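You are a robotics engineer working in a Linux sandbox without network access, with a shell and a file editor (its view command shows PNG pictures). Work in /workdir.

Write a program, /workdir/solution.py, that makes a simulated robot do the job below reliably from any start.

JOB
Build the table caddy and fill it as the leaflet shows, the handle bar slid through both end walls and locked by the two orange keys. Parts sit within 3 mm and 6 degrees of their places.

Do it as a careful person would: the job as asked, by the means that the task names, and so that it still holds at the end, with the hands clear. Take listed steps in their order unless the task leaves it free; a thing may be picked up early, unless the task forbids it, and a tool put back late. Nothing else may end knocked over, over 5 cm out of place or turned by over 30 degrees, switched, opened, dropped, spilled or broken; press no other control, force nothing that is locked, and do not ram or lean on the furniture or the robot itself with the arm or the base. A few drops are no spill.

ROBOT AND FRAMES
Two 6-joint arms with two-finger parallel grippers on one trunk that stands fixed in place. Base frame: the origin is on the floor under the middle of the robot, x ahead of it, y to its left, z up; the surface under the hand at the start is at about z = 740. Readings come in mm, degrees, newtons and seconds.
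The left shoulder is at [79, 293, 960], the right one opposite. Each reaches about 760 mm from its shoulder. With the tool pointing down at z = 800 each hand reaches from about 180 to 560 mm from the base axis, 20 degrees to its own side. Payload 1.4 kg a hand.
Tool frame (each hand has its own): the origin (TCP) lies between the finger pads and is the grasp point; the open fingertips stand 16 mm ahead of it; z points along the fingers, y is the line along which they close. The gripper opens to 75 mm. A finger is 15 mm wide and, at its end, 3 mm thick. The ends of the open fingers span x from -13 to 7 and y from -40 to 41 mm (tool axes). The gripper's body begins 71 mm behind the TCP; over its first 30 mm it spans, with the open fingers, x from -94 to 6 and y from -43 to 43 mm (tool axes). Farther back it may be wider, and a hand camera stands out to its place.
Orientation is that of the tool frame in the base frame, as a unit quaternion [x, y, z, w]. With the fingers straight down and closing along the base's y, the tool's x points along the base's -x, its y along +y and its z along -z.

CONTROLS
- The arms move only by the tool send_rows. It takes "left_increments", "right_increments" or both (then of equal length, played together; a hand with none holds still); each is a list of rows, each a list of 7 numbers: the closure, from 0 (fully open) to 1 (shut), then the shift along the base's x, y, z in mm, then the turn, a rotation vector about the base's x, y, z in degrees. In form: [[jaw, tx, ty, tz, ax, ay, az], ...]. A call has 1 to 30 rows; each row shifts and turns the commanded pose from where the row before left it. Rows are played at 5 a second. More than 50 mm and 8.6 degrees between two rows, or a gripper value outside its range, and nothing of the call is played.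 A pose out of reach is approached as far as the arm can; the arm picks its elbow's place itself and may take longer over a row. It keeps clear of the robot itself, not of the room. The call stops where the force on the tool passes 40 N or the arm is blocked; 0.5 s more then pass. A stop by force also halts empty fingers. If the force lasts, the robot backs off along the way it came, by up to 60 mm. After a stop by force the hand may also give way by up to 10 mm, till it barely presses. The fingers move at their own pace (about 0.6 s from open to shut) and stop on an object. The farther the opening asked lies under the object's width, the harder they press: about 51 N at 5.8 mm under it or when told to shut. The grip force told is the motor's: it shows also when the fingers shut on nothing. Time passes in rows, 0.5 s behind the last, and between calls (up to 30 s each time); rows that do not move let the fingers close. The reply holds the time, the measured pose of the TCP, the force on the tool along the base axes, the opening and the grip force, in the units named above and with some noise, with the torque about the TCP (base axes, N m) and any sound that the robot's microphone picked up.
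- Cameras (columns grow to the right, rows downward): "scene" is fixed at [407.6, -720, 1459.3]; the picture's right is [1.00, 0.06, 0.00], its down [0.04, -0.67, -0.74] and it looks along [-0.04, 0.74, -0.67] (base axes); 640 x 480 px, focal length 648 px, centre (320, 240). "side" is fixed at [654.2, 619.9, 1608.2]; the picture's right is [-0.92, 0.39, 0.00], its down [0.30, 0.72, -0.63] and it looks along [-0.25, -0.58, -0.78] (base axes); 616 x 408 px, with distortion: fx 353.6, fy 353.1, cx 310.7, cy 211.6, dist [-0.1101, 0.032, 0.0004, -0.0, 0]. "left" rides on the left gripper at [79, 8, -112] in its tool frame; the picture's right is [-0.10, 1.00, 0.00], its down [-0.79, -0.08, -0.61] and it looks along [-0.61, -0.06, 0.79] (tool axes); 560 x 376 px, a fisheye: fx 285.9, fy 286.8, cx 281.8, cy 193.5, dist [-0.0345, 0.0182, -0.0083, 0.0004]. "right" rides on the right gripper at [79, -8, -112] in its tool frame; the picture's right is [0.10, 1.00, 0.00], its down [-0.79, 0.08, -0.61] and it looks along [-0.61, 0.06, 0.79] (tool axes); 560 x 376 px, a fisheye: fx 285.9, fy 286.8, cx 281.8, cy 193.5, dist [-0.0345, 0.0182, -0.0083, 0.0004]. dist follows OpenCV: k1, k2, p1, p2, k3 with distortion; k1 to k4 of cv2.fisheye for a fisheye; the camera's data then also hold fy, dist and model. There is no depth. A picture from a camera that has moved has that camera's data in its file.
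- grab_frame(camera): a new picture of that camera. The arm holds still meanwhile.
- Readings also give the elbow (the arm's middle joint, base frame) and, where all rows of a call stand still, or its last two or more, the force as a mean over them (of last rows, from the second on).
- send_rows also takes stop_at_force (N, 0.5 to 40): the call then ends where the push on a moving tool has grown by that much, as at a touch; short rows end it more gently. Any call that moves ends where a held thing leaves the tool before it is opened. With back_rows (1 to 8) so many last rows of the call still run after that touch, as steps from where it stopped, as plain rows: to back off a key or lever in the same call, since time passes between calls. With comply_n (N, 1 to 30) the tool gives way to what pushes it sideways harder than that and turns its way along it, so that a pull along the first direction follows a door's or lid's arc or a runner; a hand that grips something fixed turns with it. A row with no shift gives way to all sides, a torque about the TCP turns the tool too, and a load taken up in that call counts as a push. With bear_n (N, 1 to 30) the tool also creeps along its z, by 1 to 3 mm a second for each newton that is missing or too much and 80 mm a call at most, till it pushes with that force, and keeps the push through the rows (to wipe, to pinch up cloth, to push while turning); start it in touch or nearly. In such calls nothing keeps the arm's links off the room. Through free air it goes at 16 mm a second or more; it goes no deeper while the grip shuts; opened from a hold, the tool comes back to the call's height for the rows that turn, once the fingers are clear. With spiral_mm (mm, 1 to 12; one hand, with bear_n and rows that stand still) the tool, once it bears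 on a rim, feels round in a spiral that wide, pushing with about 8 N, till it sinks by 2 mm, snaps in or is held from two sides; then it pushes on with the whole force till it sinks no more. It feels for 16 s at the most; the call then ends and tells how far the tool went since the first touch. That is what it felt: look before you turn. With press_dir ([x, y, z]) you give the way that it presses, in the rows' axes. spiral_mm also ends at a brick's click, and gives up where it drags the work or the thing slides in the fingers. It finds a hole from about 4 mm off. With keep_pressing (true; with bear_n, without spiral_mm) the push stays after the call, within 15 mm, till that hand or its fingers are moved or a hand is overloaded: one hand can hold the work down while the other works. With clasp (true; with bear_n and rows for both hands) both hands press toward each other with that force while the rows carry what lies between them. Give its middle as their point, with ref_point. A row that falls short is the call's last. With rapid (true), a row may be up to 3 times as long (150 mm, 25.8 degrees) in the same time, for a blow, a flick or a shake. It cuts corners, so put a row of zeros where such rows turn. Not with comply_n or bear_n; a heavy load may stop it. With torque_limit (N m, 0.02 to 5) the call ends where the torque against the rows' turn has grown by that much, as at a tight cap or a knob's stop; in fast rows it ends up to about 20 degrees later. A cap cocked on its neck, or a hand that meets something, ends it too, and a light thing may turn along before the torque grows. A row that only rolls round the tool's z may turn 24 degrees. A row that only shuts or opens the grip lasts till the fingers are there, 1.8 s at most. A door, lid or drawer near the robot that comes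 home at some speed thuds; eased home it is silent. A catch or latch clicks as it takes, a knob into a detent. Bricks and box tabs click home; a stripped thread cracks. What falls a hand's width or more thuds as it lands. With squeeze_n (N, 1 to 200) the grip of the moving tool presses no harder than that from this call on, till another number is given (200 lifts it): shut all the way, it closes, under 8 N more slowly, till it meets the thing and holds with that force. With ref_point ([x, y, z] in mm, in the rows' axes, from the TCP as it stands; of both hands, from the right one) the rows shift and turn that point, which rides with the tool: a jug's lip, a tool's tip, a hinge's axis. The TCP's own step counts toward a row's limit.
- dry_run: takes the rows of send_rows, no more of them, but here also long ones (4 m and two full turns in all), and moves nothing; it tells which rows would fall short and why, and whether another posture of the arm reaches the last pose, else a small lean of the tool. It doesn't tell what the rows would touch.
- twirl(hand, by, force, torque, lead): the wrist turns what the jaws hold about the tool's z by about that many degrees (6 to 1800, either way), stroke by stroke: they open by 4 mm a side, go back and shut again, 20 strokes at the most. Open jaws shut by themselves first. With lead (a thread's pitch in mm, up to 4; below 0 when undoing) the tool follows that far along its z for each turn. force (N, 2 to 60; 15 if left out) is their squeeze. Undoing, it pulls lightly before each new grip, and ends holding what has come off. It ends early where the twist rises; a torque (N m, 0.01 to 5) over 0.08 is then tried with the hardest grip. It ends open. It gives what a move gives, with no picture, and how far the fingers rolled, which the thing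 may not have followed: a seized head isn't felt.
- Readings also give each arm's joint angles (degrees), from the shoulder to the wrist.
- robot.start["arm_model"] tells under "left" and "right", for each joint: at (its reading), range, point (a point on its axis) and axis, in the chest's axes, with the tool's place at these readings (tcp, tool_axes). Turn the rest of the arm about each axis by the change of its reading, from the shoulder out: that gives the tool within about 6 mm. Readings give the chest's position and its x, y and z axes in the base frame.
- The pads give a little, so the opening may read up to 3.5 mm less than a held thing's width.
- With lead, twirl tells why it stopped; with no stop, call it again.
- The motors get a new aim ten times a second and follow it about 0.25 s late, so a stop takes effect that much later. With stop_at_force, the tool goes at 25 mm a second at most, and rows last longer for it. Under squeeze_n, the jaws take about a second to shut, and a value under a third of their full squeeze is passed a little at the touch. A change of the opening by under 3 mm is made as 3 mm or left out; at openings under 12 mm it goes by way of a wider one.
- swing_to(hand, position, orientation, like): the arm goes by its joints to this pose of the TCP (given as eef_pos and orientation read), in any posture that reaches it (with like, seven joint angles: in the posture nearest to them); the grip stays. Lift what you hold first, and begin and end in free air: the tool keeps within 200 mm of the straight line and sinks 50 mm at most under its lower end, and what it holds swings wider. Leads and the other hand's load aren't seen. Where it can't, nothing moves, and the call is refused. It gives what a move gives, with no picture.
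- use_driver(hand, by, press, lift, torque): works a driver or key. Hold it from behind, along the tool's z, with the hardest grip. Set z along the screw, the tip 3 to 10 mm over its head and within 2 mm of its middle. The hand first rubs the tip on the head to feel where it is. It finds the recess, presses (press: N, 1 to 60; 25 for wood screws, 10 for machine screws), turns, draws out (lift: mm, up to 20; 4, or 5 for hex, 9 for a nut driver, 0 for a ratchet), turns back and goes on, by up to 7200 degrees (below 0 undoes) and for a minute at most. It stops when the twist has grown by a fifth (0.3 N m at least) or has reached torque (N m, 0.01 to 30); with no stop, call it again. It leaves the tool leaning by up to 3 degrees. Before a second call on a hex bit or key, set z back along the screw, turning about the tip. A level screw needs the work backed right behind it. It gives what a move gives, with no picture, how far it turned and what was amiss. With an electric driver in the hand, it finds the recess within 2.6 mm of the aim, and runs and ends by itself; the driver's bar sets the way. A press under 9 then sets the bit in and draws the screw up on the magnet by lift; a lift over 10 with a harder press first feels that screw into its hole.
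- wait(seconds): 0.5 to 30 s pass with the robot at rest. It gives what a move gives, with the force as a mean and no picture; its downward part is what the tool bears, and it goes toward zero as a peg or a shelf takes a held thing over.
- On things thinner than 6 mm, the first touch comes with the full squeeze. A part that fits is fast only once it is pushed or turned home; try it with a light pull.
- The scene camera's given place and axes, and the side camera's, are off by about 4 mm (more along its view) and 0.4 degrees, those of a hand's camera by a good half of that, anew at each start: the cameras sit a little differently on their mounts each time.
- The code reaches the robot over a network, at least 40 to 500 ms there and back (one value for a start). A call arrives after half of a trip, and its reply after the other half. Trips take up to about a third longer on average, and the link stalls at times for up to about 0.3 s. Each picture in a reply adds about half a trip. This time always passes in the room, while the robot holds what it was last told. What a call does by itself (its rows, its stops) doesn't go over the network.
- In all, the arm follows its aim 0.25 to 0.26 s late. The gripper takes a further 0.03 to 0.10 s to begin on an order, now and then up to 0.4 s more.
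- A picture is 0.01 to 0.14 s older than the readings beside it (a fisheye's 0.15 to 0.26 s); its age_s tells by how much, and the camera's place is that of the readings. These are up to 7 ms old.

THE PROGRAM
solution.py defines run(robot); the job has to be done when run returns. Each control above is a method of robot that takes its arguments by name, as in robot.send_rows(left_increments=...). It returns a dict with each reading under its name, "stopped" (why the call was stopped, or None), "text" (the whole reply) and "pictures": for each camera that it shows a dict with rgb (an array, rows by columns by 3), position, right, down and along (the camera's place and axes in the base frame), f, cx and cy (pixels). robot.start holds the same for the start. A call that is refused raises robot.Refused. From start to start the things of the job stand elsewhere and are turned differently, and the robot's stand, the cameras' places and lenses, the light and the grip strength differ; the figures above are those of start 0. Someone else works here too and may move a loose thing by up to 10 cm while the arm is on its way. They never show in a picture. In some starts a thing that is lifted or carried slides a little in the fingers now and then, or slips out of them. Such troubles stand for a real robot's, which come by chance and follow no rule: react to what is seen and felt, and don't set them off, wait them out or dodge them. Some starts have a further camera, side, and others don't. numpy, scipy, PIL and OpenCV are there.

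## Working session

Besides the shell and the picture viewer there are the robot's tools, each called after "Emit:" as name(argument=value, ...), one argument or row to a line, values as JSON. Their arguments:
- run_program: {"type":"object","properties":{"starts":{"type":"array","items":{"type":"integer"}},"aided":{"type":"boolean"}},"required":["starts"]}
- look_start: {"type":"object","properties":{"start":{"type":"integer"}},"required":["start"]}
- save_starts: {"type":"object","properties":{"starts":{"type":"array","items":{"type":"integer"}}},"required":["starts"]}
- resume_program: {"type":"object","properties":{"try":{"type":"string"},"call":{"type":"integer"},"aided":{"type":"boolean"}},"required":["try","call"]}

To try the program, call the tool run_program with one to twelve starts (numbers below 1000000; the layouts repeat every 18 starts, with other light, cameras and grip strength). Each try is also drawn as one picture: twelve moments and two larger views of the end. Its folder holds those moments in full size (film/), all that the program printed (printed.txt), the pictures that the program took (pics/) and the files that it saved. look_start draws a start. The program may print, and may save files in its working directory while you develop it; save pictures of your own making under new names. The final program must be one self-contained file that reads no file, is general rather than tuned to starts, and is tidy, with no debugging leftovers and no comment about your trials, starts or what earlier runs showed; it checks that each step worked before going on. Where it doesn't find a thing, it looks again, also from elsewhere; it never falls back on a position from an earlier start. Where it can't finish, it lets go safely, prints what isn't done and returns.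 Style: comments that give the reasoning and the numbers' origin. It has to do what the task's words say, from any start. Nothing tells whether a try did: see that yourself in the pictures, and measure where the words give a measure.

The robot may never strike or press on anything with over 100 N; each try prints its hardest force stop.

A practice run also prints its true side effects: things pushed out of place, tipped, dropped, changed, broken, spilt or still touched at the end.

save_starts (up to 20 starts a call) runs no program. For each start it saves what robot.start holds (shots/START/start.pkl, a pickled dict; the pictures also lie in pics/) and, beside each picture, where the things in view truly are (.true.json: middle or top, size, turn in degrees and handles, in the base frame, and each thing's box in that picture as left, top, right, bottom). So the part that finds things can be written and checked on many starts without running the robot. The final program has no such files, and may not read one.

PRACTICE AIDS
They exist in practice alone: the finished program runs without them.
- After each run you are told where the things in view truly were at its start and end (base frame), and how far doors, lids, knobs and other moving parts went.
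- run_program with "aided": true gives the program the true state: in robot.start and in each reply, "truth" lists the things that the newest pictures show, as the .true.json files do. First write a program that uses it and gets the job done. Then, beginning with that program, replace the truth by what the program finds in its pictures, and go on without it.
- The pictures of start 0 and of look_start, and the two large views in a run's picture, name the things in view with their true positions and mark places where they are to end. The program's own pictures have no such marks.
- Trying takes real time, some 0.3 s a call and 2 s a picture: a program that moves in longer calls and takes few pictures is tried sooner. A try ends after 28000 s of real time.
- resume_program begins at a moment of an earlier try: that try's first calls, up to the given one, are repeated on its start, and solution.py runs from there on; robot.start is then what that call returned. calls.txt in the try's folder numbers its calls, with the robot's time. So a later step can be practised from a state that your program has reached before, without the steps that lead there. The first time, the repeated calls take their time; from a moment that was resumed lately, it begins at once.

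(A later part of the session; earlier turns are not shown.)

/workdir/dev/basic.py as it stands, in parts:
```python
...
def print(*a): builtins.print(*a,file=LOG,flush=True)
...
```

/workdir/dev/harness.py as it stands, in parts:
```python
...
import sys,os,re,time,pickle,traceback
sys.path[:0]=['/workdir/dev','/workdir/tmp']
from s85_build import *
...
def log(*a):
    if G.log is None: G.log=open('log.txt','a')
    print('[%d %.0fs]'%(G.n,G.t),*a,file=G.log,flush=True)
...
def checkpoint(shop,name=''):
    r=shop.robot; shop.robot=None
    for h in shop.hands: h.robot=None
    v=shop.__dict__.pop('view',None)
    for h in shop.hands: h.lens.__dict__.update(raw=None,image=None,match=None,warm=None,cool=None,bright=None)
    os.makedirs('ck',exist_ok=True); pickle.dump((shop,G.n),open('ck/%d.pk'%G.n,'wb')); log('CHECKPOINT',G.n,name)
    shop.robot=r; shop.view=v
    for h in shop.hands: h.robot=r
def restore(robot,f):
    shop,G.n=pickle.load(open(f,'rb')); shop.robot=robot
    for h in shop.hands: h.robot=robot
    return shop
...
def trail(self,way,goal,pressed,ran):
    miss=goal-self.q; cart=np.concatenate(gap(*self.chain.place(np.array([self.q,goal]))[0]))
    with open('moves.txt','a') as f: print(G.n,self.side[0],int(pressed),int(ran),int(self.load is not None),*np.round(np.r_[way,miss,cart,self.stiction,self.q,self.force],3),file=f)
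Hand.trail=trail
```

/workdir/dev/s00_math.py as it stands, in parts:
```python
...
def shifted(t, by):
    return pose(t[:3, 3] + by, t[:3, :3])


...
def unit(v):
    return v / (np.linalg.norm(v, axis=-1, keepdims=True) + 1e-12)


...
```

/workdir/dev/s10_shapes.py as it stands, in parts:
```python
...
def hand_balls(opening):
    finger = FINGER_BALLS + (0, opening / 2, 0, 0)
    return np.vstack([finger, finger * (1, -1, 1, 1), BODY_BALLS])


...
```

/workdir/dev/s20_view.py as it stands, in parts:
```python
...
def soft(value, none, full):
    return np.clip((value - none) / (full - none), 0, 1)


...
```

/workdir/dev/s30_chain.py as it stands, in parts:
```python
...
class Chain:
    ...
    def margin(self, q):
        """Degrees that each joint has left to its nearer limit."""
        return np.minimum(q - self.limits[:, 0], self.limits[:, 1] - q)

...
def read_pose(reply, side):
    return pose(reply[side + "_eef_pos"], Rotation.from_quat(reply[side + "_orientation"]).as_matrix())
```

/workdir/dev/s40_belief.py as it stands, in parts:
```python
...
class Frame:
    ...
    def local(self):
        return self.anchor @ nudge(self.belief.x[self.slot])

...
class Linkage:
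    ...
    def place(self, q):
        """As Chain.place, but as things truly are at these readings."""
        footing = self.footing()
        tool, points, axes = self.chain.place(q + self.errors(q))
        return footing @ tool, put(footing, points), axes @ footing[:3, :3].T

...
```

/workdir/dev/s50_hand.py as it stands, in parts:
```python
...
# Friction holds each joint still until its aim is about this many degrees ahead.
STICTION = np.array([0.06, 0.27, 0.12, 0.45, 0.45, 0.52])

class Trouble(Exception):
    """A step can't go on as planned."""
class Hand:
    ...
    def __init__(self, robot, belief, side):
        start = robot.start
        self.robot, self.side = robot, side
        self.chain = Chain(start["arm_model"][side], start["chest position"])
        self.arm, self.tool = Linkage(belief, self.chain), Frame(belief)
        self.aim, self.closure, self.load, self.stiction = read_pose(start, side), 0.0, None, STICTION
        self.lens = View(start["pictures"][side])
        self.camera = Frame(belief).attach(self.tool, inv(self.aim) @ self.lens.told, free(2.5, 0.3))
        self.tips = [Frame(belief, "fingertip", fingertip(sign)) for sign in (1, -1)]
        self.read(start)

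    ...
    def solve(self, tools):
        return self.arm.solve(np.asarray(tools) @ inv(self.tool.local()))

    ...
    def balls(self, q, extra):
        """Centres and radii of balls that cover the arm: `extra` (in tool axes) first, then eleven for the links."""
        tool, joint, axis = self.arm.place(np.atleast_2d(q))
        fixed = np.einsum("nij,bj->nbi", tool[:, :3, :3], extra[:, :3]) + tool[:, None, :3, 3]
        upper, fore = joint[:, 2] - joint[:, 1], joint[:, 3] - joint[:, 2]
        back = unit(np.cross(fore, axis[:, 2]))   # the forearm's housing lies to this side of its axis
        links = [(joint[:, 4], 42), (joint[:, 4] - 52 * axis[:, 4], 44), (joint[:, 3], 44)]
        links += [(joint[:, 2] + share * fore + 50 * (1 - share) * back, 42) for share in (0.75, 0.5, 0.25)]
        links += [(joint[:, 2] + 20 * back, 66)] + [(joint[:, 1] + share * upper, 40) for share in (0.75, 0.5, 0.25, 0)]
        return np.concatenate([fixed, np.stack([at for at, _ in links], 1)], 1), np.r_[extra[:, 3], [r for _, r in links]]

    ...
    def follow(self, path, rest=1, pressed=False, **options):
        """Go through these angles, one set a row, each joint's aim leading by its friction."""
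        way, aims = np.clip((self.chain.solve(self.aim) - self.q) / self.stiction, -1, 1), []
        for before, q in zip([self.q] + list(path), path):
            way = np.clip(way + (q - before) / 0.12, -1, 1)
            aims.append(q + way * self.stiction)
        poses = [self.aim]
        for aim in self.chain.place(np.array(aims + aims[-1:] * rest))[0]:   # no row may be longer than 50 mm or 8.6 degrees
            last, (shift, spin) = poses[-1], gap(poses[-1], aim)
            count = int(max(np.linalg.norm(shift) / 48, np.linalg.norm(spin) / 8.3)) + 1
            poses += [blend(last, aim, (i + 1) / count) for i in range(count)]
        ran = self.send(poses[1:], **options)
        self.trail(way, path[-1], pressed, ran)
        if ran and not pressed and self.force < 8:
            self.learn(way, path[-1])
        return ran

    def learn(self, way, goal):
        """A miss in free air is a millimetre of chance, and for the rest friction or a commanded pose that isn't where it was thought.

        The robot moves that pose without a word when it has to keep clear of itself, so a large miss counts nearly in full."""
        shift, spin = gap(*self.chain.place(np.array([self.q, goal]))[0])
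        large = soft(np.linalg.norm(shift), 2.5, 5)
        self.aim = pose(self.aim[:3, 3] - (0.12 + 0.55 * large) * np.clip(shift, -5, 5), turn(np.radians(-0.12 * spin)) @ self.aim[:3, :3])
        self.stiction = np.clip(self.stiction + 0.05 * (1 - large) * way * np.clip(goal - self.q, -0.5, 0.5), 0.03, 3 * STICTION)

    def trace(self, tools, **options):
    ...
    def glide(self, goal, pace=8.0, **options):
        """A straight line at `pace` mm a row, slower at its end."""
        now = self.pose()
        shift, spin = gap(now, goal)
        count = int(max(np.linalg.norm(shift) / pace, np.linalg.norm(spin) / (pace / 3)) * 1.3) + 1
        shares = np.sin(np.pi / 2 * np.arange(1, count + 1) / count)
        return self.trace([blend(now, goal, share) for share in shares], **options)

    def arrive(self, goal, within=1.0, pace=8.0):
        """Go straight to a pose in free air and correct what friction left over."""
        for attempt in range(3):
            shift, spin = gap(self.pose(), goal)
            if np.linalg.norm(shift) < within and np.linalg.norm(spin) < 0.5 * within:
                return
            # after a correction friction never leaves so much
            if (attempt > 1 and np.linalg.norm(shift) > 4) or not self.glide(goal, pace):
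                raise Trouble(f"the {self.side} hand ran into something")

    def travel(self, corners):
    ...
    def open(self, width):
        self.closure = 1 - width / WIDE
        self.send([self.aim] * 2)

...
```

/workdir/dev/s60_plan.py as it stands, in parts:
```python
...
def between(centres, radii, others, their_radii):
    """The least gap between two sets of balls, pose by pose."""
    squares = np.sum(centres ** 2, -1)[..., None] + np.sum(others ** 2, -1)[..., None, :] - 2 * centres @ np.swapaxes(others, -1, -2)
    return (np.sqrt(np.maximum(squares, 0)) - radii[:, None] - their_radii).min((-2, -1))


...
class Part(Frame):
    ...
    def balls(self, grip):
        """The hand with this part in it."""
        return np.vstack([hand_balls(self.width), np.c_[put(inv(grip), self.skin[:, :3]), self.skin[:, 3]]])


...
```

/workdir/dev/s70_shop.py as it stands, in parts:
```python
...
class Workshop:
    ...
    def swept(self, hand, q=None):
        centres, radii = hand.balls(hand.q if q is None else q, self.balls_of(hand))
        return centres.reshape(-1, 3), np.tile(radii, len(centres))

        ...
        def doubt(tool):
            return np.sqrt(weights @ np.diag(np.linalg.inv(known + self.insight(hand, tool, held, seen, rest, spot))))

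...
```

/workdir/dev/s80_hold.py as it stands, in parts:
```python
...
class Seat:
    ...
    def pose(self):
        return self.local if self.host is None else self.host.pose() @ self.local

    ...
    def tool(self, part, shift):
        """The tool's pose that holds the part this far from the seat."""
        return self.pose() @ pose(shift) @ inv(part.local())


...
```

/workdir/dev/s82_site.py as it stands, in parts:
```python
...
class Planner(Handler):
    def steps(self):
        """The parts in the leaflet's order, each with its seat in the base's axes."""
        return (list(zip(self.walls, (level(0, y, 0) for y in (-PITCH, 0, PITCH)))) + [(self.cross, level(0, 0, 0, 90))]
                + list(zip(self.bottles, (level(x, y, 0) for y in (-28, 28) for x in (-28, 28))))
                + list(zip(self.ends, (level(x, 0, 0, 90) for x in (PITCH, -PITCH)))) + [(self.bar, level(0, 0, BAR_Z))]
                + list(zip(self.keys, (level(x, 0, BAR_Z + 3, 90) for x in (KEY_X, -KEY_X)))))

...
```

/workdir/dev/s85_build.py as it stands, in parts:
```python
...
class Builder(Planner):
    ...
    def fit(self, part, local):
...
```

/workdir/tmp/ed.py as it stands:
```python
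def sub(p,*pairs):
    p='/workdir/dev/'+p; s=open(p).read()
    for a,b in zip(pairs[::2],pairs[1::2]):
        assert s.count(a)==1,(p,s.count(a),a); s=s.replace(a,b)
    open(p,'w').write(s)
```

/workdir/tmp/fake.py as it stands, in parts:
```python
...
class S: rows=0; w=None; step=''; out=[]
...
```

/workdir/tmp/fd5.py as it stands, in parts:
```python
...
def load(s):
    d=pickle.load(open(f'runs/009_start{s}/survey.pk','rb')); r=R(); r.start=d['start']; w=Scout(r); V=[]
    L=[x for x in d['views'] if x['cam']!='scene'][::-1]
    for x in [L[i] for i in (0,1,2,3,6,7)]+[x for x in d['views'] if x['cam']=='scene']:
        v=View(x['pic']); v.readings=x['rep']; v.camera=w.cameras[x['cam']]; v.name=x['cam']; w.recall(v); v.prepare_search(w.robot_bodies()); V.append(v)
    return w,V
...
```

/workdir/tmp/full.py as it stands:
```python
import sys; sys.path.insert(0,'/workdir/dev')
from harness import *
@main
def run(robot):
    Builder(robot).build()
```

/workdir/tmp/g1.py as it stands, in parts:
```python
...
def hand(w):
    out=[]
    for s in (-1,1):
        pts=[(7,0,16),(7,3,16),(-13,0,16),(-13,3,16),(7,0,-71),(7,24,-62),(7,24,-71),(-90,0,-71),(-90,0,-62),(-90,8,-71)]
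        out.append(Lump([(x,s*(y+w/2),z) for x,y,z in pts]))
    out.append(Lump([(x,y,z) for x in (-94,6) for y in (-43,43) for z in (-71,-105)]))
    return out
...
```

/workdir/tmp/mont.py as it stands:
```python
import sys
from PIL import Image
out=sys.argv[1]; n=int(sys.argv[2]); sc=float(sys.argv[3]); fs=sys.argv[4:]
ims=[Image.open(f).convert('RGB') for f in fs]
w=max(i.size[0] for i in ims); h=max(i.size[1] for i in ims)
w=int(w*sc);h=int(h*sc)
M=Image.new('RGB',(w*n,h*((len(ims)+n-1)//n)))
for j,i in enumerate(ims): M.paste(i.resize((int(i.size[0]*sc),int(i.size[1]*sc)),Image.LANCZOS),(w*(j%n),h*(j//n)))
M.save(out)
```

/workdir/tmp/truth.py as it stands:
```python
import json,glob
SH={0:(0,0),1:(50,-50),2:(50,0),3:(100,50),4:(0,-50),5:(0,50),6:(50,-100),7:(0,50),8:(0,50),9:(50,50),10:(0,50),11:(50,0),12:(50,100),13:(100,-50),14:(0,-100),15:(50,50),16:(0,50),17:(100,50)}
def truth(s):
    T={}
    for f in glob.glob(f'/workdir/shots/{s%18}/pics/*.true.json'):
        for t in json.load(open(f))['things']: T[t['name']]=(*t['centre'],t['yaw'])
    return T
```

Emit:
run_program(
  starts=[0],
  aided=true,
)

```text
start 0: the program ran to its end; ended at 93 s after 225 calls; force stops 0; side effects: none; picture: runs/029_start0/film.png
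truly, at the start (base frame, mm): caddy base middle [450.0, 62.0, 746.0], turned 137.0 degrees; side wall middle [425.0, 250.0, 778.0], turned -90.0 degrees; side wall middle [515.0, 250.0, 778.0], turned -90.0 degrees; tabbed divider middle [470.0, 250.0, 778.0], turned -90.0 degrees; cross divider middle [425.0, -155.0, 770.0], turned -90.0 degrees; end wall middle [470.0, -155.0, 815.0], turned -90.0 degrees; end wall middle [515.0, -155.0, 815.0], turned -90.0 degrees; handle bar middle [325.0, -130.0, 758.0], turned -90.0 degrees; orange key middle [363.0, -295.0, 770.0], turned -90.0 degrees; orange key middle [407.0, -295.0, 770.0], turned -90.0 degrees; salt shaker middle [285.0, 369.0, 780.0], turned -113.0 degrees; pepper shaker middle [573.0, 254.0, 780.0], turned -10.0 degrees; sauce bottle middle [284.0, 30.0, 791.0], turned 45.0 degrees; mustard bottle middle [562.0, 413.0, 791.0], turned -79.0 degrees; leaflet middle [717.0, -36.0, 873.0], turned -75.0 degrees
truly, at the end (base frame, mm): caddy base middle [450.0, 62.0, 746.0], turned 137.0 degrees; side wall middle [425.0, 250.0, 778.0], turned -90.0 degrees; side wall middle [515.0, 250.0, 778.0], turned -90.0 degrees; tabbed divider middle [470.0, 250.0, 778.0], turned -90.0 degrees; cross divider middle [425.0, -155.0, 770.0], turned -90.0 degrees; end wall middle [470.0, -155.0, 815.0], turned -90.0 degrees; end wall middle [515.0, -155.0, 815.0], turned -90.0 degrees; handle bar middle [325.0, -130.0, 758.0], turned -90.0 degrees; orange key middle [363.0, -295.0, 770.0], turned -90.0 degrees; orange key middle [407.0, -295.0, 770.0], turned -90.0 degrees; salt shaker middle [285.0, 369.0, 780.0], turned -113.0 degrees; pepper shaker middle [573.0, 254.0, 780.0], turned -10.0 degrees; sauce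 bottle middle [284.0, 30.0, 791.0], turned 45.0 degrees; mustard bottle middle [562.0, 413.0, 791.0], turned -79.0 degrees; red letter v middle [365.0, -540.0, 783.0], turned -90.0 degrees; leaflet middle [717.0, -36.0, 873.0], turned -75.0 degrees
```

```bash
cd /workdir; cp tmp/full.py solution.py; export OMP_NUM_THREADS=1; cut -c1-700 runs/029_start0/log.txt | head -12; cat > tmp/dry.py <<'E'
import sys,glob; sys.path[:0]=['/workdir/dev','/workdir/tmp']
from harness import *
w=restore(None,glob.glob('runs/029_start0/ck/*')[0]); l,r=w.hands
for h in w.hands: w.belief.x[h.arm.sag]=0
_,_,out=pickle.load(open('runs/029_start0/dry.pk','rb'))
def nm(i,n):
    i-=n
    if i>=-11: return ['wrist','motor','w3','fore.75','fore.5','fore.25','elbow','u','u','u','u'][i+11]
    if i>=-14: return 'cam'
    if i>=-15: return 'neck'
    if i>=-27: return 'palm'
    return 'finger'
res=[]
for ql,Q,t in out:
    m=re.search(r'row (\d+): the arm would meet the other',t)
    if not m: 
        res.append((-99,t[:150].replace('\n',' '))); continue
    k=int(m[1])-3
    if k<0: continue
    a,ra=w.swept(l,ql); b,rb=w.swept(r,Q[k]); D=np.linalg.norm(a[:,None]-b,axis=2)-ra[:,None]-rb; i,j=np.unravel_index(D.argmin(),D.shape)
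    res.append((round(D.min()),k,nm(i,len(ra)),nm(j,len(rb))))
import collections
G2=collections.defaultdict(list)
for x in res:
    if x[0]>-99: G2[tuple(sorted(x[2:]))].append(x[0])
for k,v in G2.items(): print(k,sorted(v))
print(collections.Counter(x[1][:110] for x in res if x[0]==-99).most_common(5))
E
python tmp/dry.py
```

```text
[5 10s] every row is in reach 
[5 10s] every row is in reach
[6 10s] right hand would fall short: row 3, 4, 5, 6, 7, 8, 9, 10, 11, 12, 13, 14, 15, 16, 17, 18, 19, 20, 21, 22, 23, 24, 25, 26, 27, 28 (row 3: the arm would meet the robot's body; short by 14.0 mm and 2.0 degrees; no clear posture reaches the last pose from here)
[7 10s] right hand would fall short: row 22, 23, 24, 25, 26, 27, 28 (row 22: the arm would meet the other arm; short by 4.0 mm and 0.0 degrees; no clear posture reaches the last pose from here; it does with the tool turned by [1.0, -11.0, -10.0] degrees about the base axes)
[9 10s] every row is in reach 
[10 10s] every row is in reach 
[12 10s] every row is in reach 
[13 10s] every row is in reach 
[14 10s] every row is in reach 
[15 10s] every row is in reach 
[18 10s] every row is in reach 
[19 10s] every row is in reach 
('finger', 'w3') [-2, 0, 0, 2, 3, 3, 3, 4, 5]
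('motor', 'palm') [-22, -15, -7, -5, -2, -1, 4, 6, 10, 11, 13, 14]
('finger', 'fore.75') [-5, -4, 58]
('elbow', 'motor') [-4, 5]
('cam', 'motor') [-26, -25, -13, -12, -9, -2, 59, 61, 64]
('cam', 'w3') [-14, 72]
('finger', 'motor') [-5, -4, -4, -2, -2, -1, -1, 0, 0, 0, 1, 2, 3, 3, 3, 4, 4, 5, 6, 7, 7, 10, 10, 11]
('cam', 'fore.5') [-3]
('finger', 'wrist') [0]
('cam', 'finger') [56]
('finger', 'fore.5') [3]
('palm', 'u') [-10]
('fore.5', 'palm') [-7]
('palm', 'w3') [15]
[('every row is in reach', 137), ('right hand would fall short: row 3, 4, 5, 6, 7, 8, 9, 10, 11, 12, 13, 14, 15, 16, 17, 18, 19, 20, 21, 22, 23, ', 3)]
```

```bash
cd /workdir; export OMP_NUM_THREADS=1; cat >> tmp/dry.py <<'E'
print([x for x in res if x[0]>14])
E
python tmp/dry.py | tail -1; cat > solution.py <<'E'
import sys; sys.path.insert(0,'/workdir/dev')
from harness import *
@main
def run(robot):
    w=Builder(robot); l,r=w.hands; rng=np.random.default_rng(1); out=[]
    w.go(r,REST); r.open(22); l.open(50)
    poses=[(-22.9,25,54,50,57,54),(-35,30,54,50,57,54),(-45,20,60,50,50,0),(-30,35,35,60,30,0)]
    for ql in poses:
        w.go(l,np.array(ql,float)); a,ra=w.swept(l); tool=l.pose()
        n=0
        while n<50:
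            q=rng.uniform([20,-10,40,30,-50,-110],[75,50,120,95,50,110])
            if r.chain.margin(q).min()<8: continue
            b,rb=w.swept(r,q); D=np.linalg.norm(a[:,None]-b,axis=2)-ra[:,None]-rb
            if not 60<D.min()<75: continue
            i,j=np.unravel_index(D.argmin(),D.shape); d=unit(a[i]-b[j])
            if i<len(ra)-11 or j<len(rb)-11: continue
            T=np.array([shifted(r.arm.place(q)[0],d*4*k) for k in range(24)]); Q=r.solve(T)
            if r.chain.margin(Q).min()<3: continue
            way=np.array([r.q+(Q[0]-r.q)*s for s in(.2,.4,.6,.8)])
            if between(*r.balls(way,hand_balls(22)),a,ra).min()<55: continue
            n+=1
            aims=list(r.chain.place(way)[0])+list(r.chain.place(Q)[0])
            rows=[[0.7,*np.concatenate(gap(p,m)).round(1).tolist()] for p,m in zip([r.aim]+aims,aims)]
            try: rep=robot.dry_run(right_increments=rows)
            except robot.Refused as e: log('refused',e); continue
            out.append((l.q.copy(),Q,rep['text']))
    pickle.dump((w.hands[0].chain,w.hands[1].chain,out),open('dry.pk','wb')); checkpoint(w)
E
```

```text
[(72, 0, 'cam', 'w3'), (59, 0, 'cam', 'motor'), (64, 0, 'cam', 'motor'), (61, 0, 'cam', 'motor'), (56, 0, 'finger', 'cam'), (58, 0, 'finger', 'fore.75'), (15, 18, 'palm', 'w3')]
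```

Emit:
run_program(
  starts=[0],
  aided=true,
)

```text
start 0: the program ran to its end; ended at 284 s after 207 calls; force stops 0; side effects: none; picture: runs/030_start0/film.png
truly, at the start (base frame, mm): caddy base middle [450.0, 62.0, 746.0], turned 137.0 degrees; side wall middle [425.0, 250.0, 778.0], turned -90.0 degrees; side wall middle [515.0, 250.0, 778.0], turned -90.0 degrees; tabbed divider middle [470.0, 250.0, 778.0], turned -90.0 degrees; cross divider middle [425.0, -155.0, 770.0], turned -90.0 degrees; end wall middle [470.0, -155.0, 815.0], turned -90.0 degrees; end wall middle [515.0, -155.0, 815.0], turned -90.0 degrees; handle bar middle [325.0, -130.0, 758.0], turned -90.0 degrees; orange key middle [363.0, -295.0, 770.0], turned -90.0 degrees; orange key middle [407.0, -295.0, 770.0], turned -90.0 degrees; salt shaker middle [285.0, 369.0, 780.0], turned -113.0 degrees; pepper shaker middle [573.0, 254.0, 780.0], turned -10.0 degrees; sauce bottle middle [284.0, 30.0, 791.0], turned 45.0 degrees; mustard bottle middle [562.0, 413.0, 791.0], turned -79.0 degrees; leaflet middle [717.0, -36.0, 873.0], turned -75.0 degrees
truly, at the end (base frame, mm): caddy base middle [450.0, 62.0, 746.0], turned 137.0 degrees; side wall middle [425.0, 250.0, 778.0], turned -90.0 degrees; side wall middle [515.0, 250.0, 778.0], turned -90.0 degrees; tabbed divider middle [470.0, 250.0, 778.0], turned -90.0 degrees; cross divider middle [425.0, -155.0, 770.0], turned -90.0 degrees; end wall middle [470.0, -155.0, 815.0], turned -90.0 degrees; end wall middle [515.0, -155.0, 815.0], turned -90.0 degrees; handle bar middle [325.0, -130.0, 758.0], turned -90.0 degrees; orange key middle [363.0, -295.0, 770.0], turned -90.0 degrees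; orange key middle [407.0, -295.0, 770.0], turned -90.0 degrees; salt shaker middle [285.0, 369.0, 780.0], turned -113.0 degrees; pepper shaker middle [573.0, 254.0, 780.0], turned -10.0 degrees; sauce bottle middle [284.0, 30.0, 791.0], turned 45.0 degrees; mustard bottle middle [562.0, 413.0, 791.0], turned -79.0 degrees; leaflet middle [717.0, -36.0, 873.0], turned -75.0 degrees; red letter v middle [365.0, -540.0, 783.0], turned -90.0 degrees
```

```bash
cd /workdir; cp tmp/full.py solution.py; export OMP_NUM_THREADS=1; sed -i 's/029_start0/030_start0/g; s/k=int(m\[1\])-3/k=int(m[1])-5/; s/if k<0: continue/if k<1: continue/' tmp/dry.py; python tmp/dry.py
```

```text
('fore.5', 'motor') [-14, -13, -12, -12, -11, -11, -11, -11, -10, -10, -10, -10, -9, -9, -9, -8, -8, -8, -8, -8, -8, -7, -7, -7, -7, -7, -6, -6, -6, -6, -5, -5, -3, -3, 4]
('elbow', 'motor') [-2, -1, -1, 0, 1, 1, 1, 1, 2, 2, 2, 2, 2, 3, 3, 3, 4, 4, 4, 4, 5, 5, 5, 5, 6, 7, 7, 8, 8, 8, 9, 10, 10, 11, 11, 11, 11, 11, 11, 11, 11, 12, 12, 12, 13, 13, 13, 13, 14, 14, 14, 15, 17, 18, 19, 20, 20, 20, 20, 21, 21, 21, 22, 22, 24, 25, 26, 29, 31, 32, 35, 37]
('motor', 'u') [-6, -5, -4, -4, -2, -1, 3, 3, 5, 6, 7, 7, 7, 8, 9, 10, 10, 11, 11]
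('fore.75', 'motor') [-12, -11, -10, -10, -9, -9, -8, -8, -7, -5, -5, -4, -3, -2, -2, -1, 0]
('motor', 'wrist') [-13, -12, -12, -12, -12, -11, -11, -11, -11, -11, -10, -10, -10, -10, -10, -10, -10, -10, -9, -9, -9, -9, -9, -9, -9, -7, -7, -7, -6, -6, -6, -6, -6, -6, -6, -6, -6, -5, -5, -5, -5, -5, -5, -5, -4, -4, -3, -3, -2, -2]
('u', 'w3') [2]
('motor', 'w3') [0, 11]
('elbow', 'w3') [0]
[('right hand would fall short: row 5, 6, 7, 8, 9, 10, 11, 12, 13, 14, 15, 16, 17, 18, 19, 20, 21, 22, 23, 24, 25', 2), ('right hand would fall short: row 5, 6, 7, 8, 9, 10, 11, 12, 21, 22, 23, 24, 25, 26, 27, 28 (row 5: the arm wou', 1)]
[(15, 14, 'elbow', 'motor'), (31, 8, 'elbow', 'motor'), (18, 12, 'elbow', 'motor'), (32, 10, 'elbow', 'motor'), (26, 12, 'elbow', 'motor'), (22, 11, 'elbow', 'motor'), (21, 14, 'elbow', 'motor'), (19, 11, 'elbow', 'motor'), (20, 13, 'elbow', 'motor'), (20, 12, 'elbow', 'motor'), (25, 13, 'elbow', 'motor'), (22, 12, 'elbow', 'motor'), (24, 11, 'elbow', 'motor'), (21, 11, 'elbow', 'motor'), (21, 12, 'elbow', 'motor'), (37, 9, 'elbow', 'motor'), (35, 7, 'elbow', 'motor'), (20, 12, 'elbow', 'motor'), (29, 11, 'elbow', 'motor'), (20, 12, 'elbow', 'motor'), (17, 13, 'elbow', 'motor')]
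```

```bash
cd /workdir; export OMP_NUM_THREADS=1; cat >> tmp/dry.py <<'E'
P=[]
for ql,Q,t in out:
    m=re.search(r'row (\d+): the arm would meet the other',t)
    if not m: continue
    k=int(m[1])-5
    if k<1: continue
    a,ra=w.swept(l,ql); b,rb=w.swept(r,Q[k]); D=np.linalg.norm(a[:,None]-b,axis=2)-ra[:,None]-rb; i,j=np.unravel_index(D.argmin(),D.shape)
    if nm(i,len(ra))!='elbow': continue
    _,joint,axis=l.arm.place(ql); fore=joint[3]-joint[2]; back=unit(np.cross(fore,axis[2])); F=np.c_[unit(fore),back,axis[2]]
    P.append(np.r_[(b[j]-joint[2])@F,D.min()])
P=np.array(P); print(P[np.argsort(-P[:,3])][:24].round(0))
for c,rad in (((20,45,0),75),((30,55,0),62),((35,60,0),55),((30,60,0),65),((35,55,0),65)):
    g=np.minimum(P[:,3],np.linalg.norm(P[:,:3]-c,axis=1)-rad-44); print(c,rad,np.percentile(g,[0,10,50,90,100]))
E
python tmp/dry.py | tail -29
```

```text
[[  70.   54. -125.   37.]
 [  74.   34. -124.   35.]
 [  58.   35. -128.   32.]
 [  53.   29. -131.   31.]
 [  70.    7. -120.   29.]
 [  49.   11. -126.   26.]
 [  65.   20. -118.   25.]
 [  69.   13. -114.   24.]
 [  51.    3. -121.   22.]
 [  68.   10. -113.   22.]
 [  61.  -17. -110.   21.]
 [  57.   14. -118.   21.]
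 [  58.    8. -117.   21.]
 [  67.    1. -110.   20.]
 [  59.   17. -116.   20.]
 [  70.  -17. -103.   20.]
 [  49.   11. -120.   20.]
 [  47.   -3. -118.   19.]
 [  62.  -13. -107.   18.]
 [  43.   17. -119.   17.]
 [  42.  -25. -108.   15.]
 [  35.   -9. -116.   14.]
 [  62.  -21. -100.   14.]
 [  63.  -33.  -93.   14.]]
(20, 45, 0) 75 [-1.58  0.51  7.19 12.61 16.8 ]
(30, 55, 0) 62 [-1.58  1.04 10.99 21.9  29.17]
(35, 60, 0) 55 [-1.58  1.04 10.99 23.61 33.62]
(30, 60, 0) 65 [-1.58  1.04 10.99 21.23 27.55]
(35, 55, 0) 65 [-1.58  1.04 10.99 20.45 25.71]
```

```bash
cd /workdir; export OMP_NUM_THREADS=1; cat tmp/ed.py; cat > tmp/judge.py <<'E'
"""python tmp/judge.py FILE...: each line holds 'name middle [x, y, z], turned a degrees; ...' (or short: name x y z a;). Offsets of all parts in the base's axes."""
import sys,re,numpy as np
def R(a): a=np.radians(a); return np.array([[np.cos(a),-np.sin(a)],[np.sin(a),np.cos(a)]])
def wrap(a,p): return (a+p/2)%p-p/2
SEATS={'side':[(0,56,772,0),(0,-56,772,0)],'tabb':[(0,0,772,0)],'cros':[(0,0,776,90)],'end':[(56,0,821,90),(-56,0,821,90)],'hand':[(0,0,877,0)],'key':[(62.8,0,886,90),(-62.8,0,886,90)],
 'salt':[(-28,-28,792,None)],'pepp':[(28,-28,792,None)],'sauc':[(-28,28,803,None)],'must':[(28,28,803,None)]}
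def judge(line):
    T=[]
    for item in line.split(';'):
        n=re.findall(r'-?\d+\.?\d*',item.split(':')[-1])
        k=next((k for k in ['base']+list(SEATS) if k in item.split(':')[-1]),None)
        if k and len(n)>=4: T.append((k,np.array(n[:4],float)))
    b=next(v for k,v in T if k=='base'); best=None
    for flip in(0,180):
        c,yaw=b[:2].copy(),b[3]+flip
        for it in range(2):
            rows=[]
            for k,v in T:
                if k=='base': continue
                p=(v[:2]-c)@R(yaw); s=min(SEATS[k],key=lambda s:np.hypot(*(p-s[:2])))
                rows.append((k,np.r_[p-s[:2],v[2]-s[2]],0 if s[3] is None else wrap(v[3]-yaw-s[3],180),np.array(s[:2])))
            if it==0:   # the rounding of the base's own numbers is evened out by the snug walls
                f=[r for r in rows if r[0] in('side','tabb','cros') and np.abs(r[1]).max()<2]
                if f: c=c+R(yaw)@(np.sum([r[1][:2] for r in f],0)/(len(f)+1))
        worst=max(np.linalg.norm(r[1]) for r in rows); tot=sum(np.linalg.norm(r[1]) for r in rows)
        if best is None or tot<best[2]: best=(worst,rows,tot)
    worst,rows,_=best; ang=max(abs(r[2]) for r in rows)
    return '%s %d parts, worst %.1f mm %.0f deg | '%('OK  ' if worst<=3 and ang<=6 and len(rows)==13 else 'FAIL',len(rows),worst,ang)+' '.join('%s %.1f'%(r[0],np.linalg.norm(r[1])) for r in rows if np.linalg.norm(r[1])>1.2)
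if __name__=='__main__':
    for f in sys.argv[1:]:
        for line in open(f):
            if 'base' in line: print(line.split(':')[0][:12] if ':' in line else f,judge(line))
E
cat > tmp/t028.txt <<'E'
3: base 377 99 746 -60; side 426 127 772 -60; side 329 72 772 -60; tabb 377 99 772 -60; cros 377 100 776 -150; end 405 51 821 -150; end 349 148 821 -150; hand 376 100 877 -60; key 408 46 886 -150; key 345 155 886 30; salt 339 109 792 0; pepp 366 61 792 0; sauc 390 138 803 0; must 417 89 803 0
8: base 279 109 746 165; side 264 55 772 164; side 294 163 772 164; tabb 279 109 772 164; cros 279 109 776 -105; end 333 94 821 -105; end 225 124 821 -106; hand 279 109 877 -16; key 339 92 886 -106; key 219 126 886 -106; salt 244 90 792 0; pepp 300 75 792 0; sauc 259 143 803 0; must 314 128 803 0
9: base 330 114 746 165; side 344 168 772 165; side 316 60 772 165; tabb 330 114 772 165; cros 330 114 776 -105; end 276 128 821 -105; end 384 100 821 -105; hand 330 114 877 -15; key 270 131 886 -104; key 391 98 886 75; salt 364 133 792 0; pepp 310 147 792 0; sauc 352 80 803 0; must 296 94 803 0
11: base 456 44 746 -76; side 510 58 772 -76; side 402 30 772 104; tabb 456 44 772 -76; cros 456 44 776 -166; end 442 98 821 -166; end 470 -10 821 -166; hand 456 43 877 -76; key 471 -18 886 14; key 441 104 886 14; salt 490 24 792 0; pepp 476 78 792 0; sauc 437 10 803 0; must 423 63 803 0
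6: base 327 -33 746 -14; side 313 -88 772 -14; side 341 21 772 166; tabb 327 -33 772 -14; cros 327 -33 776 -104; salt 363 -14 792 0; pepp 307 0 792 0; sauc 347 -67 803 0; must 294 -54 803 0
10: base 296 120 746 23; side 274 172 772 23; side 319 69 772 23; tabb 296 120 772 23; cros 296 120 776 -67; salt 311 157 792 0; pepp 260 135 792 0; sauc 334 104 803 0; must 282 82 803 0
E
python tmp/judge.py tmp/t028.txt; grep -h "checked.*\(bottle\|shaker\)\|down" runs/028_start{3,8,9,10,11}/log.txt | cut -c1-70 | awk '/down/{d=$0} /checked/{print substr(d,index(d,"down"),24), substr($0,index($0,"checked"))}'
```

```text
def sub(p,*pairs):
    p='/workdir/dev/'+p; s=open(p).read()
    for a,b in zip(pairs[::2],pairs[1::2]):
        assert s.count(a)==1,(p,s.count(a),a); s=s.replace(a,b)
    open(p,'w').write(s)
3 OK   13 parts, worst 2.6 mm 0 deg | hand 1.3 key 1.5 sauc 2.6 must 1.6
8 OK   13 parts, worst 1.2 mm 1 deg | pepp 1.2
9 OK   13 parts, worst 2.2 mm 1 deg | pepp 1.3 sauc 2.2
11 OK   13 parts, worst 1.7 mm 0 deg | sauc 1.4 must 1.7
6 FAIL 8 parts, worst 2.4 mm 0 deg | salt 2.4
10 FAIL 8 parts, worst 1.7 mm 0 deg | sauc 1.7 must 1.6
down [ 0.12  0.24  1.03  checked salt shaker [-0.16  0.09  0.    0.    0.    0.  ]
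down [-0.44  0.01  3.23  checked pepper shaker [-0.58  0.08  0.    0.    0.    0.  ]
down [-0.01  0.11  1.11  checked sauce bottle [ 1.71 -0.79  0.    0.    0.    0.  ]
down [ 0.72  0.32  2.29  checked mustard bottle [ 3.2  -0.16  0.    0.    0.    0.  
down [-0.21  0.55  1.64  checked mustard bottle [0.59 0.94 0.   0.   0.   0.  ]
down [-0.62 -0.48  1.08  checked salt shaker [-0.23 -0.42  0.    0.    0.    0.  ]
down [ 0.5   0.58  1.43  checked pepper shaker [1.97 0.63 0.   0.   0.   0.  ]
down [-0.43 -0.57  1.57  checked sauce bottle [ 0.1  -0.96  0.    0.    0.    0.  ]
down [ 0.56 -0.07  0.77  checked mustard bottle [ 0.15 -0.23  0.    0.    0.    0.  
down [ 0.18 -0.17  1.03  checked salt shaker [-0.14 -0.24  0.    0.    0.    0.  ]
down [ 0.15 -0.38  1.17  checked pepper shaker [ 0.34 -0.61  0.    0.    0.    0.  ]
down [-0.78  0.1   2.89  checked sauce bottle [2.44 1.49 0.   0.   0.   0.  ]
down [ 0.78  0.05  1.5   checked sauce bottle [-0.85  1.97  0.    0.    0.    0.  ]
down [-0.71 -0.26  0.84  checked mustard bottle [-0.39 -0.01  0.    0.    0.    0.  
down [ 0.03  0.15  1.86  checked salt shaker [ 0.58 -0.1   0.    0.    0.    0.  ]
down [-0.61  0.64  1.53  checked pepper shaker [ 0.2  -0.08  0.    0.    0.    0.  ]
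down [-0.59  0.27  0.69  checked sauce bottle [ 1.17 -0.13  0.    0.    0.    0.  ]
down [ 0.38  0.09  0.79  checked mustard bottle [1.38 0.86 0.   0.   0.   0.  ]
down [-0.6  -0.24  0.24  checked salt shaker [0.81 0.38 0.   0.   0.   0.  ]
down [ 0.58  0.11  1.62  checked pepper shaker [0.66 0.53 0.   0.   0.   0.  ]
down [ 0.08 -0.38  1.88  checked sauce bottle [1.95 0.4  0.   0.   0.   0.  ]
down [-0.16 -0.39  0.52  checked mustard bottle [ 1.71 -0.16  0.    0.    0.    0.  
```

```bash
cd /workdir; export OMP_NUM_THREADS=1; cat dev/tools.py; ls runs/028_start6/pics | sed -n '1,6p'; python tmp/mont.py tmp/m.png 2 0.75 runs/028_start6/ov/{346,353,355,364}.png
```

```text
"""dev only: drawing"""
import pickle
from s20_view import *
def save(f,im): cv2.imwrite(f,np.ascontiguousarray(np.uint8(np.clip(im,0,255))[...,::-1]))
def draw(v,s=2,crop=None,rot180=None,text=''):
    im=cv2.resize(np.uint8(255*(v.raw/255)**.8),None,fx=s,fy=s,interpolation=cv2.INTER_CUBIC)
    def P(p): return tuple(np.int32(np.round(((p+.5)*s-.5)*16)).tolist())
    for e in v.fitted:
        for i,p in enumerate(e['at']):
            c=(0,255,255) if e['found'][i] else (255,0,0) if e['trust'][i]<.3 else (255,0,255)
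            cv2.circle(im,P(p),int(6*s),c,-1,cv2.LINE_AA,4)
    if v.fisheye if rot180 is None else rot180: im=np.ascontiguousarray(im[::-1,::-1])
    if crop: im=np.ascontiguousarray(im[int(crop[1]*s):int(crop[3]*s),int(crop[0]*s):int(crop[2]*s)])
    for i,t in enumerate(text.split('\n')): cv2.putText(im,t,(4,16+16*i),0,.5,(255,255,0),1,cv2.LINE_AA)
    return im
def mont(ims,n):
    h=max(i.shape[0] for i in ims); w=max(i.shape[1] for i in ims); M=np.zeros((h*((len(ims)+n-1)//n),w*n,3),np.uint8)
    for j,i in enumerate(ims): M[h*(j//n):h*(j//n)+i.shape[0],w*(j%n):w*(j%n)+i.shape[1]]=i
    return M
def rectify(v,T,ru,rv_,s=6):
    U,V=np.meshgrid(np.arange(ru[0],ru[1],1/s),np.arange(rv_[1],rv_[0],-1/s))
    uv=np.float32(v.pixels(put(T,np.stack([U,V,0*U],-1))))
    im=np.uint8(255*np.clip(cv2.remap(v.raw,uv,None,cv2.INTER_CUBIC)/255,0,1)**.75)
    for a in range(int(np.ceil(ru[0]/5))*5,int(ru[1]),5):
        x=int(round((a-ru[0])*s))
        if a%10==0: cv2.putText(im,str(a),(x-8,12),0,0.4,(255,0,255),1)
        for b in range(int(np.ceil(rv_[0]/5))*5,int(rv_[1]),5):
            y=int(round((rv_[1]-b)*s)); cv2.circle(im,(x,y),1 if a%10==0 and b%10==0 else 0,(0,255,255),-1)
    for b in range(int(np.ceil(rv_[0]/10))*10,int(rv_[1]),10):
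        y=int(round((rv_[1]-b)*s)); cv2.putText(im,str(b),(2,y+4),0,0.4,(255,0,255),1)
    return im
000_left.json
000_left.png
000_right.json
000_right.png
000_scene.json
000_scene.png
```

View /workdir/tmp/m.png

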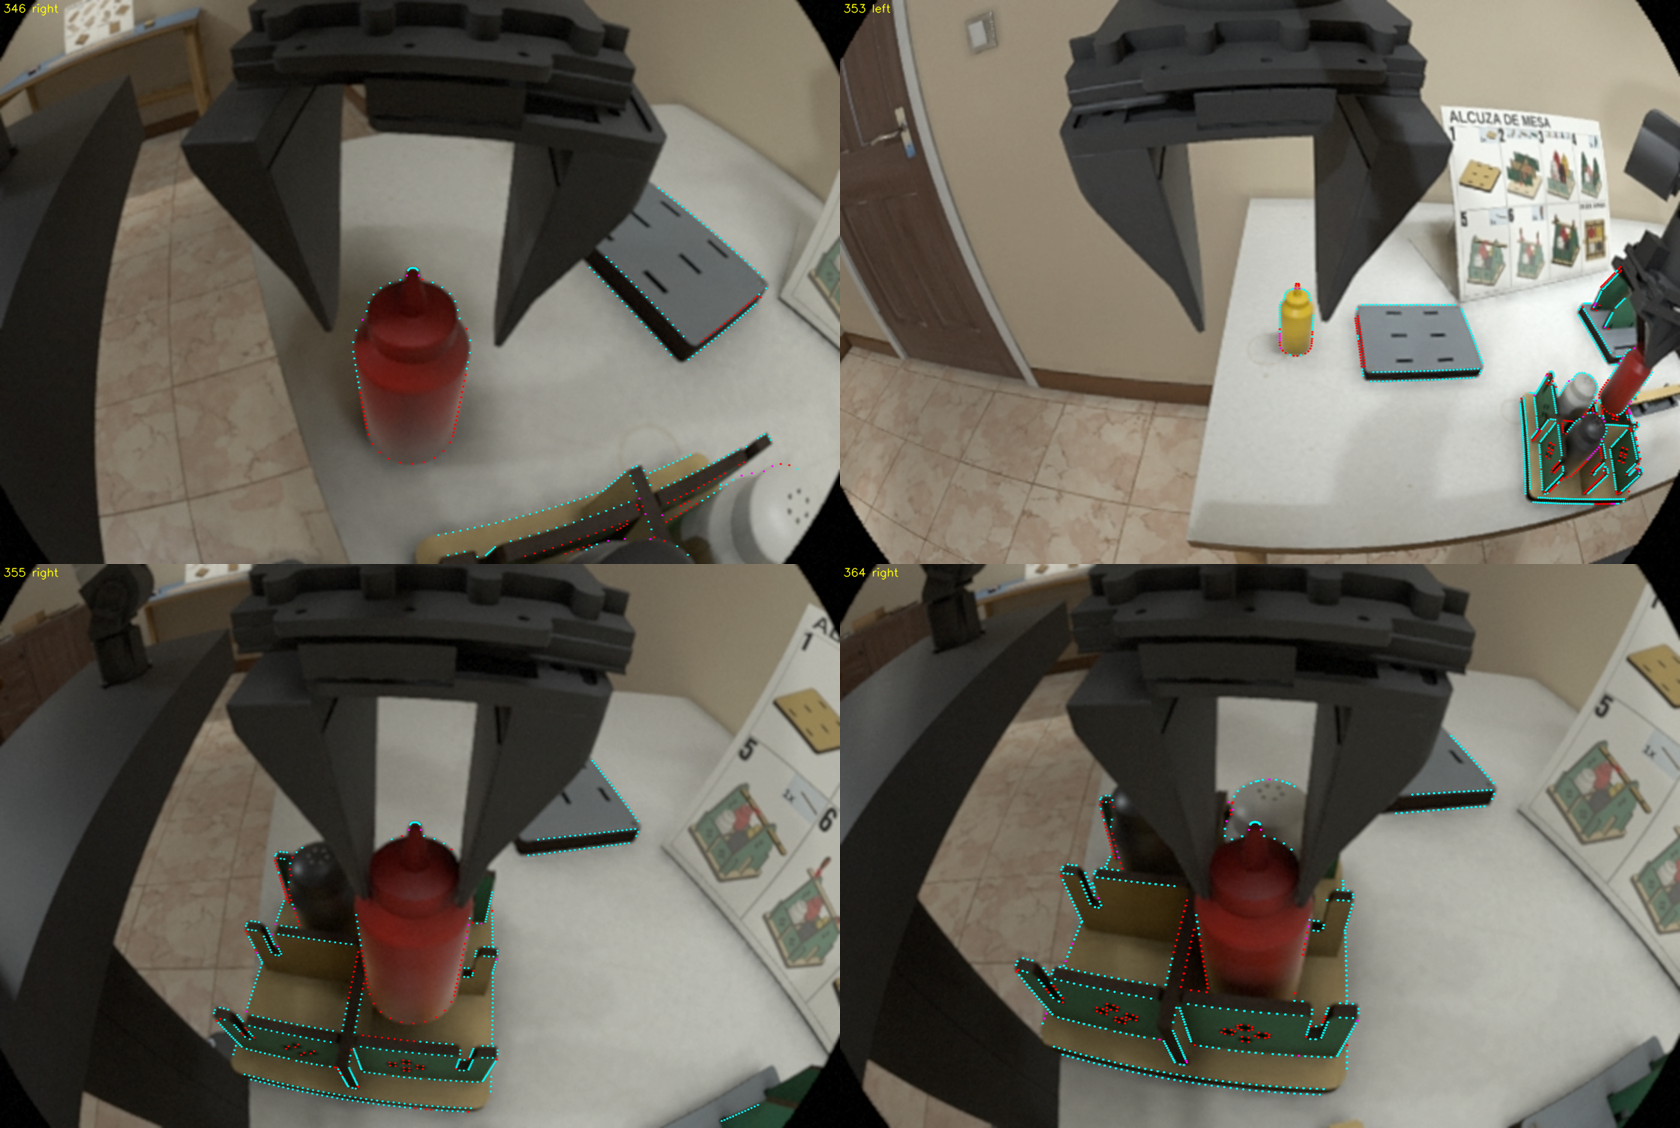

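```bash
cd /workdir; export OMP_NUM_THREADS=1
python - <<'E'
import sys; sys.path.insert(0,'tmp')
from ed import sub
sub('s50_hand.py',
"STICTION = np.array([0.06, 0.27, 0.12, 0.45, 0.45, 0.52])","STICTION = np.array([0.06, 0.24, 0.1, 0.46, 0.46, 0.55])",
"self.aim, self.closure, self.load, self.stiction = read_pose(start, side), 0.0, None, STICTION","self.aim, self.closure, self.load = read_pose(start, side), 0.0, None",
"""links += [(joint[:, 2] + share * fore + 50 * (1 - share) * back, 42) for share in (0.75, 0.5, 0.25)]""",
"""links += [(joint[:, 2] + share * fore + 50 * (1 - share) * back, radius) for share, radius in ((0.75, 42), (0.5, 42), (0.25, 74))]""",
"- self.q) / self.stiction, -1, 1), []","- self.q) / STICTION, -1, 1), []",
"aims.append(q + way * self.stiction)","aims.append(q + way * STICTION)",
"self.learn(way, path[-1])","self.learn(path[-1])",
"""    def learn(self, way, goal):
        \"\"\"A miss in free air is a millimetre of chance, and for the rest friction or a commanded pose that isn't where it was thought.""",
"""    def learn(self, goal):
        \"\"\"A miss in free air is up to 3 mm of chance, and for the rest sag or a commanded pose that isn't where it was thought.""",
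"large = soft(np.linalg.norm(shift), 2.5, 5)","large = soft(np.linalg.norm(shift), 3, 7)",
"""        self.stiction = np.clip(self.stiction + 0.05 * (1 - large) * way * np.clip(goal - self.q, -0.5, 0.5), 0.03, 3 * STICTION)
""","",
"""        for attempt in range(3):
            shift, spin = gap(self.pose(), goal)
            if np.linalg.norm(shift) < within and np.linalg.norm(spin) < 0.5 * within:
                return
            # after a correction friction never leaves so much
            if (attempt > 1 and np.linalg.norm(shift) > 4) or not self.glide(goal, pace):
                raise Trouble(f"the {self.side} hand ran into something")
""","""        misses = []
        for _ in range(3):
            shift, spin = gap(self.pose(), goal)
            if np.linalg.norm(shift) < within and np.linalg.norm(spin) < 0.5 * within:
                return
            misses.append(shift)
            # friction doesn't leave 4 mm twice running and the same way
            if (len(misses) > 2 and min(unit(shift) @ miss for miss in misses[1:]) > 4) or not self.glide(goal, pace):
                raise Trouble(f"the {self.side} hand ran into something")
""")
sub('harness.py',"self.stiction","STICTION")
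E
cat > tmp/c6.py <<'E'
import sys; sys.path[:0]=['/workdir/dev','/workdir/tmp']
from fake import *
import s70_shop
w=restore(R(),'runs/028_start6/ck/338.pk'); S.w=w; S.views=[]
_v=Workshop.viewpoints
def vp(self,*a,**k):
    r=_v(self,*a,**k); print('options',len(r)); return r
Workshop.viewpoints=vp
_p=s70_shop.plan_way
def pw(*a,**k):
    r=_p(*a,**k); print('way',a[0].side,a[1].round(),a[2].round(),None if r is None else len(r)); return r
s70_shop.plan_way=pw
for p,l in w.steps()[6:7]: w.fit(p,l)
print(S.views)
E
python tmp/c6.py; ls runs/028_start6/pics | tail -4; head -c 600 runs/028_start6/pics/$(ls runs/028_start6/pics | tail -2 | head -1)
```

```text
way left [-47.  36.  67.  76.   1. -34.] [ 10. -22.  88.  97.   0.   0.] 1
way right [ 20.  34. 119.  34. -62.  73.] [60. 49. 44. 77. -1.  1.] 2
way right [60. 52. 45. 74. -1.  1.] [ 40.  24.  78.  71.  -6. -34.] 3
options 82
['599R']
861_right.json
861_right.png
865_right.json
865_right.png
{"position": [451.7, -316.3, 906.8], "right": [0.9976, 0.0703, -0.0034], "down": [0.0578, -0.7905, 0.6098], "along": [0.0401, -0.6084, -0.7925], "f": 285.9, "cx": 281.8, "cy": 193.5, "fy": 286.8, "dist": [-0.0345, 0.0182, -0.0083, 0.0004], "model": "fisheye", "age_s": 0.222}
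```

```bash
cd /workdir; export OMP_NUM_THREADS=1; cat > tmp/c6.py <<'E'
import sys; sys.path[:0]=['/workdir/dev','/workdir/tmp']
from fake import *
import s70_shop
w=restore(R(),'runs/028_start6/ck/338.pk'); S.w=w; S.views=[]
_v=Workshop.vantage
def vp(self,hand,target,doubt,keep):
    def d(tool):
        r=doubt(tool); print(round(r,2),((tool@hand.camera.local())[:3,3]-target).round()); return r
    return _v(self,hand,target,d,keep)
Workshop.vantage=vp
for p,l in w.steps()[6:7]: w.fit(p,l)
print(S.views)
E
python tmp/c6.py
```

```text
1.83 [ 97. 210.  76.]
1.96 [-24. 207. 132.]
1.79 [-25. 192. 164.]
2.07 [143. 246.  66.]
2.85 [-98. 314.  30.]
2.0 [ 52. 251.  70.]
2.02 [ 62. 275.  97.]
2.33 [-118.  271.   93.]
2.26 [ 90. 253. 104.]
2.27 [ 11. 277.  89.]
2.05 [ 94. 267. 117.]
2.25 [ 68. 261.  34.]
2.54 [  6. 297. 108.]
2.1 [-17. 284. 115.]
2.72 [-74. 294.  59.]
2.21 [-22. 301.  88.]
2.24 [-74. 245.  78.]
2.11 [ 67. 257. 115.]
3.09 [-72. 290.  90.]
2.19 [-73. 241.  88.]
2.2 [ 66. 307.  46.]
2.11 [ 52. 258. 111.]
2.58 [-109.  280.   65.]
1.68 [ 39. 172. 185.]
2.31 [-36. 289. 122.]
2.42 [-112.  282.   73.]
3.09 [ 99. 258.  76.]
2.72 [102. 295.  57.]
2.25 [-224.  387.  400.]
['599R']
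```

```bash
cd /workdir; df -h . | tail -1; du -sh runs; ls runs/028_start6/pics/*.png | wc -l; grep -c grab_frame runs/028_start6/calls.txt; ls runs/028_start6/pics | grep png | head -12; cat shots/0/pics/000_scene.true.json 2>/dev/null | head -c 900; ls shots/0 shots/0/pics
```

```text
/dev/vda        252G  7.2G   74G   9% /
5.0G	runs
198
194
000_left.png
000_right.png
000_scene.png
000_side.png
003_left.png
007_left.png
011_left.png
014_right.png
018_right.png
022_right.png
024_scene.png
029_left.png
{"time_s": 0.0, "things": [{"name": "caddy base", "centre": [450.0, 62.0, 746.0], "size": [150.0, 150.0, 12.0], "yaw": 137.0, "tilt": 0, "foot_top_z": [740.0, 752.0], "box": [313, 199, 439, 290]}, {"name": "side wall", "centre": [425.0, 250.0, 778.0], "size": [140.0, 6.0, 57.0], "yaw": -90.0, "tilt": 0, "foot_top_z": [749.0, 806.0], "box": [360, 124, 364, 191]}, {"name": "side wall", "centre": [515.0, 250.0, 778.0], "size": [140.0, 6.0, 57.0], "yaw": -90.0, "tilt": 0, "foot_top_z": [749.0, 806.0], "box": [408, 125, 417, 192]}, {"name": "tabbed divider", "centre": [470.0, 250.0, 778.0], "size": [140.0, 6.0, 57.0], "yaw": -90.0, "tilt": 0, "foot_top_z": [749.0, 806.0], "box": [384, 124, 391, 191]}, {"name": "cross divider", "centre": [425.0, -155.0, 770.0], "size": [140.0, 6.0, 48.0], "yaw": -90.0, "tilt": 0, "foot_top_z": [746.0, 794.0], "box": [357, 286, 363, 385]}, {"name": "end wall", shots/0:
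pics
start.pkl

shots/0/pics:
000_left.json
000_left.png
000_left.true.json
000_right.json
000_right.png
000_right.true.json
000_scene.json
000_scene.png
000_scene.true.json
000_side.json
000_side.png
000_side.true.json
```

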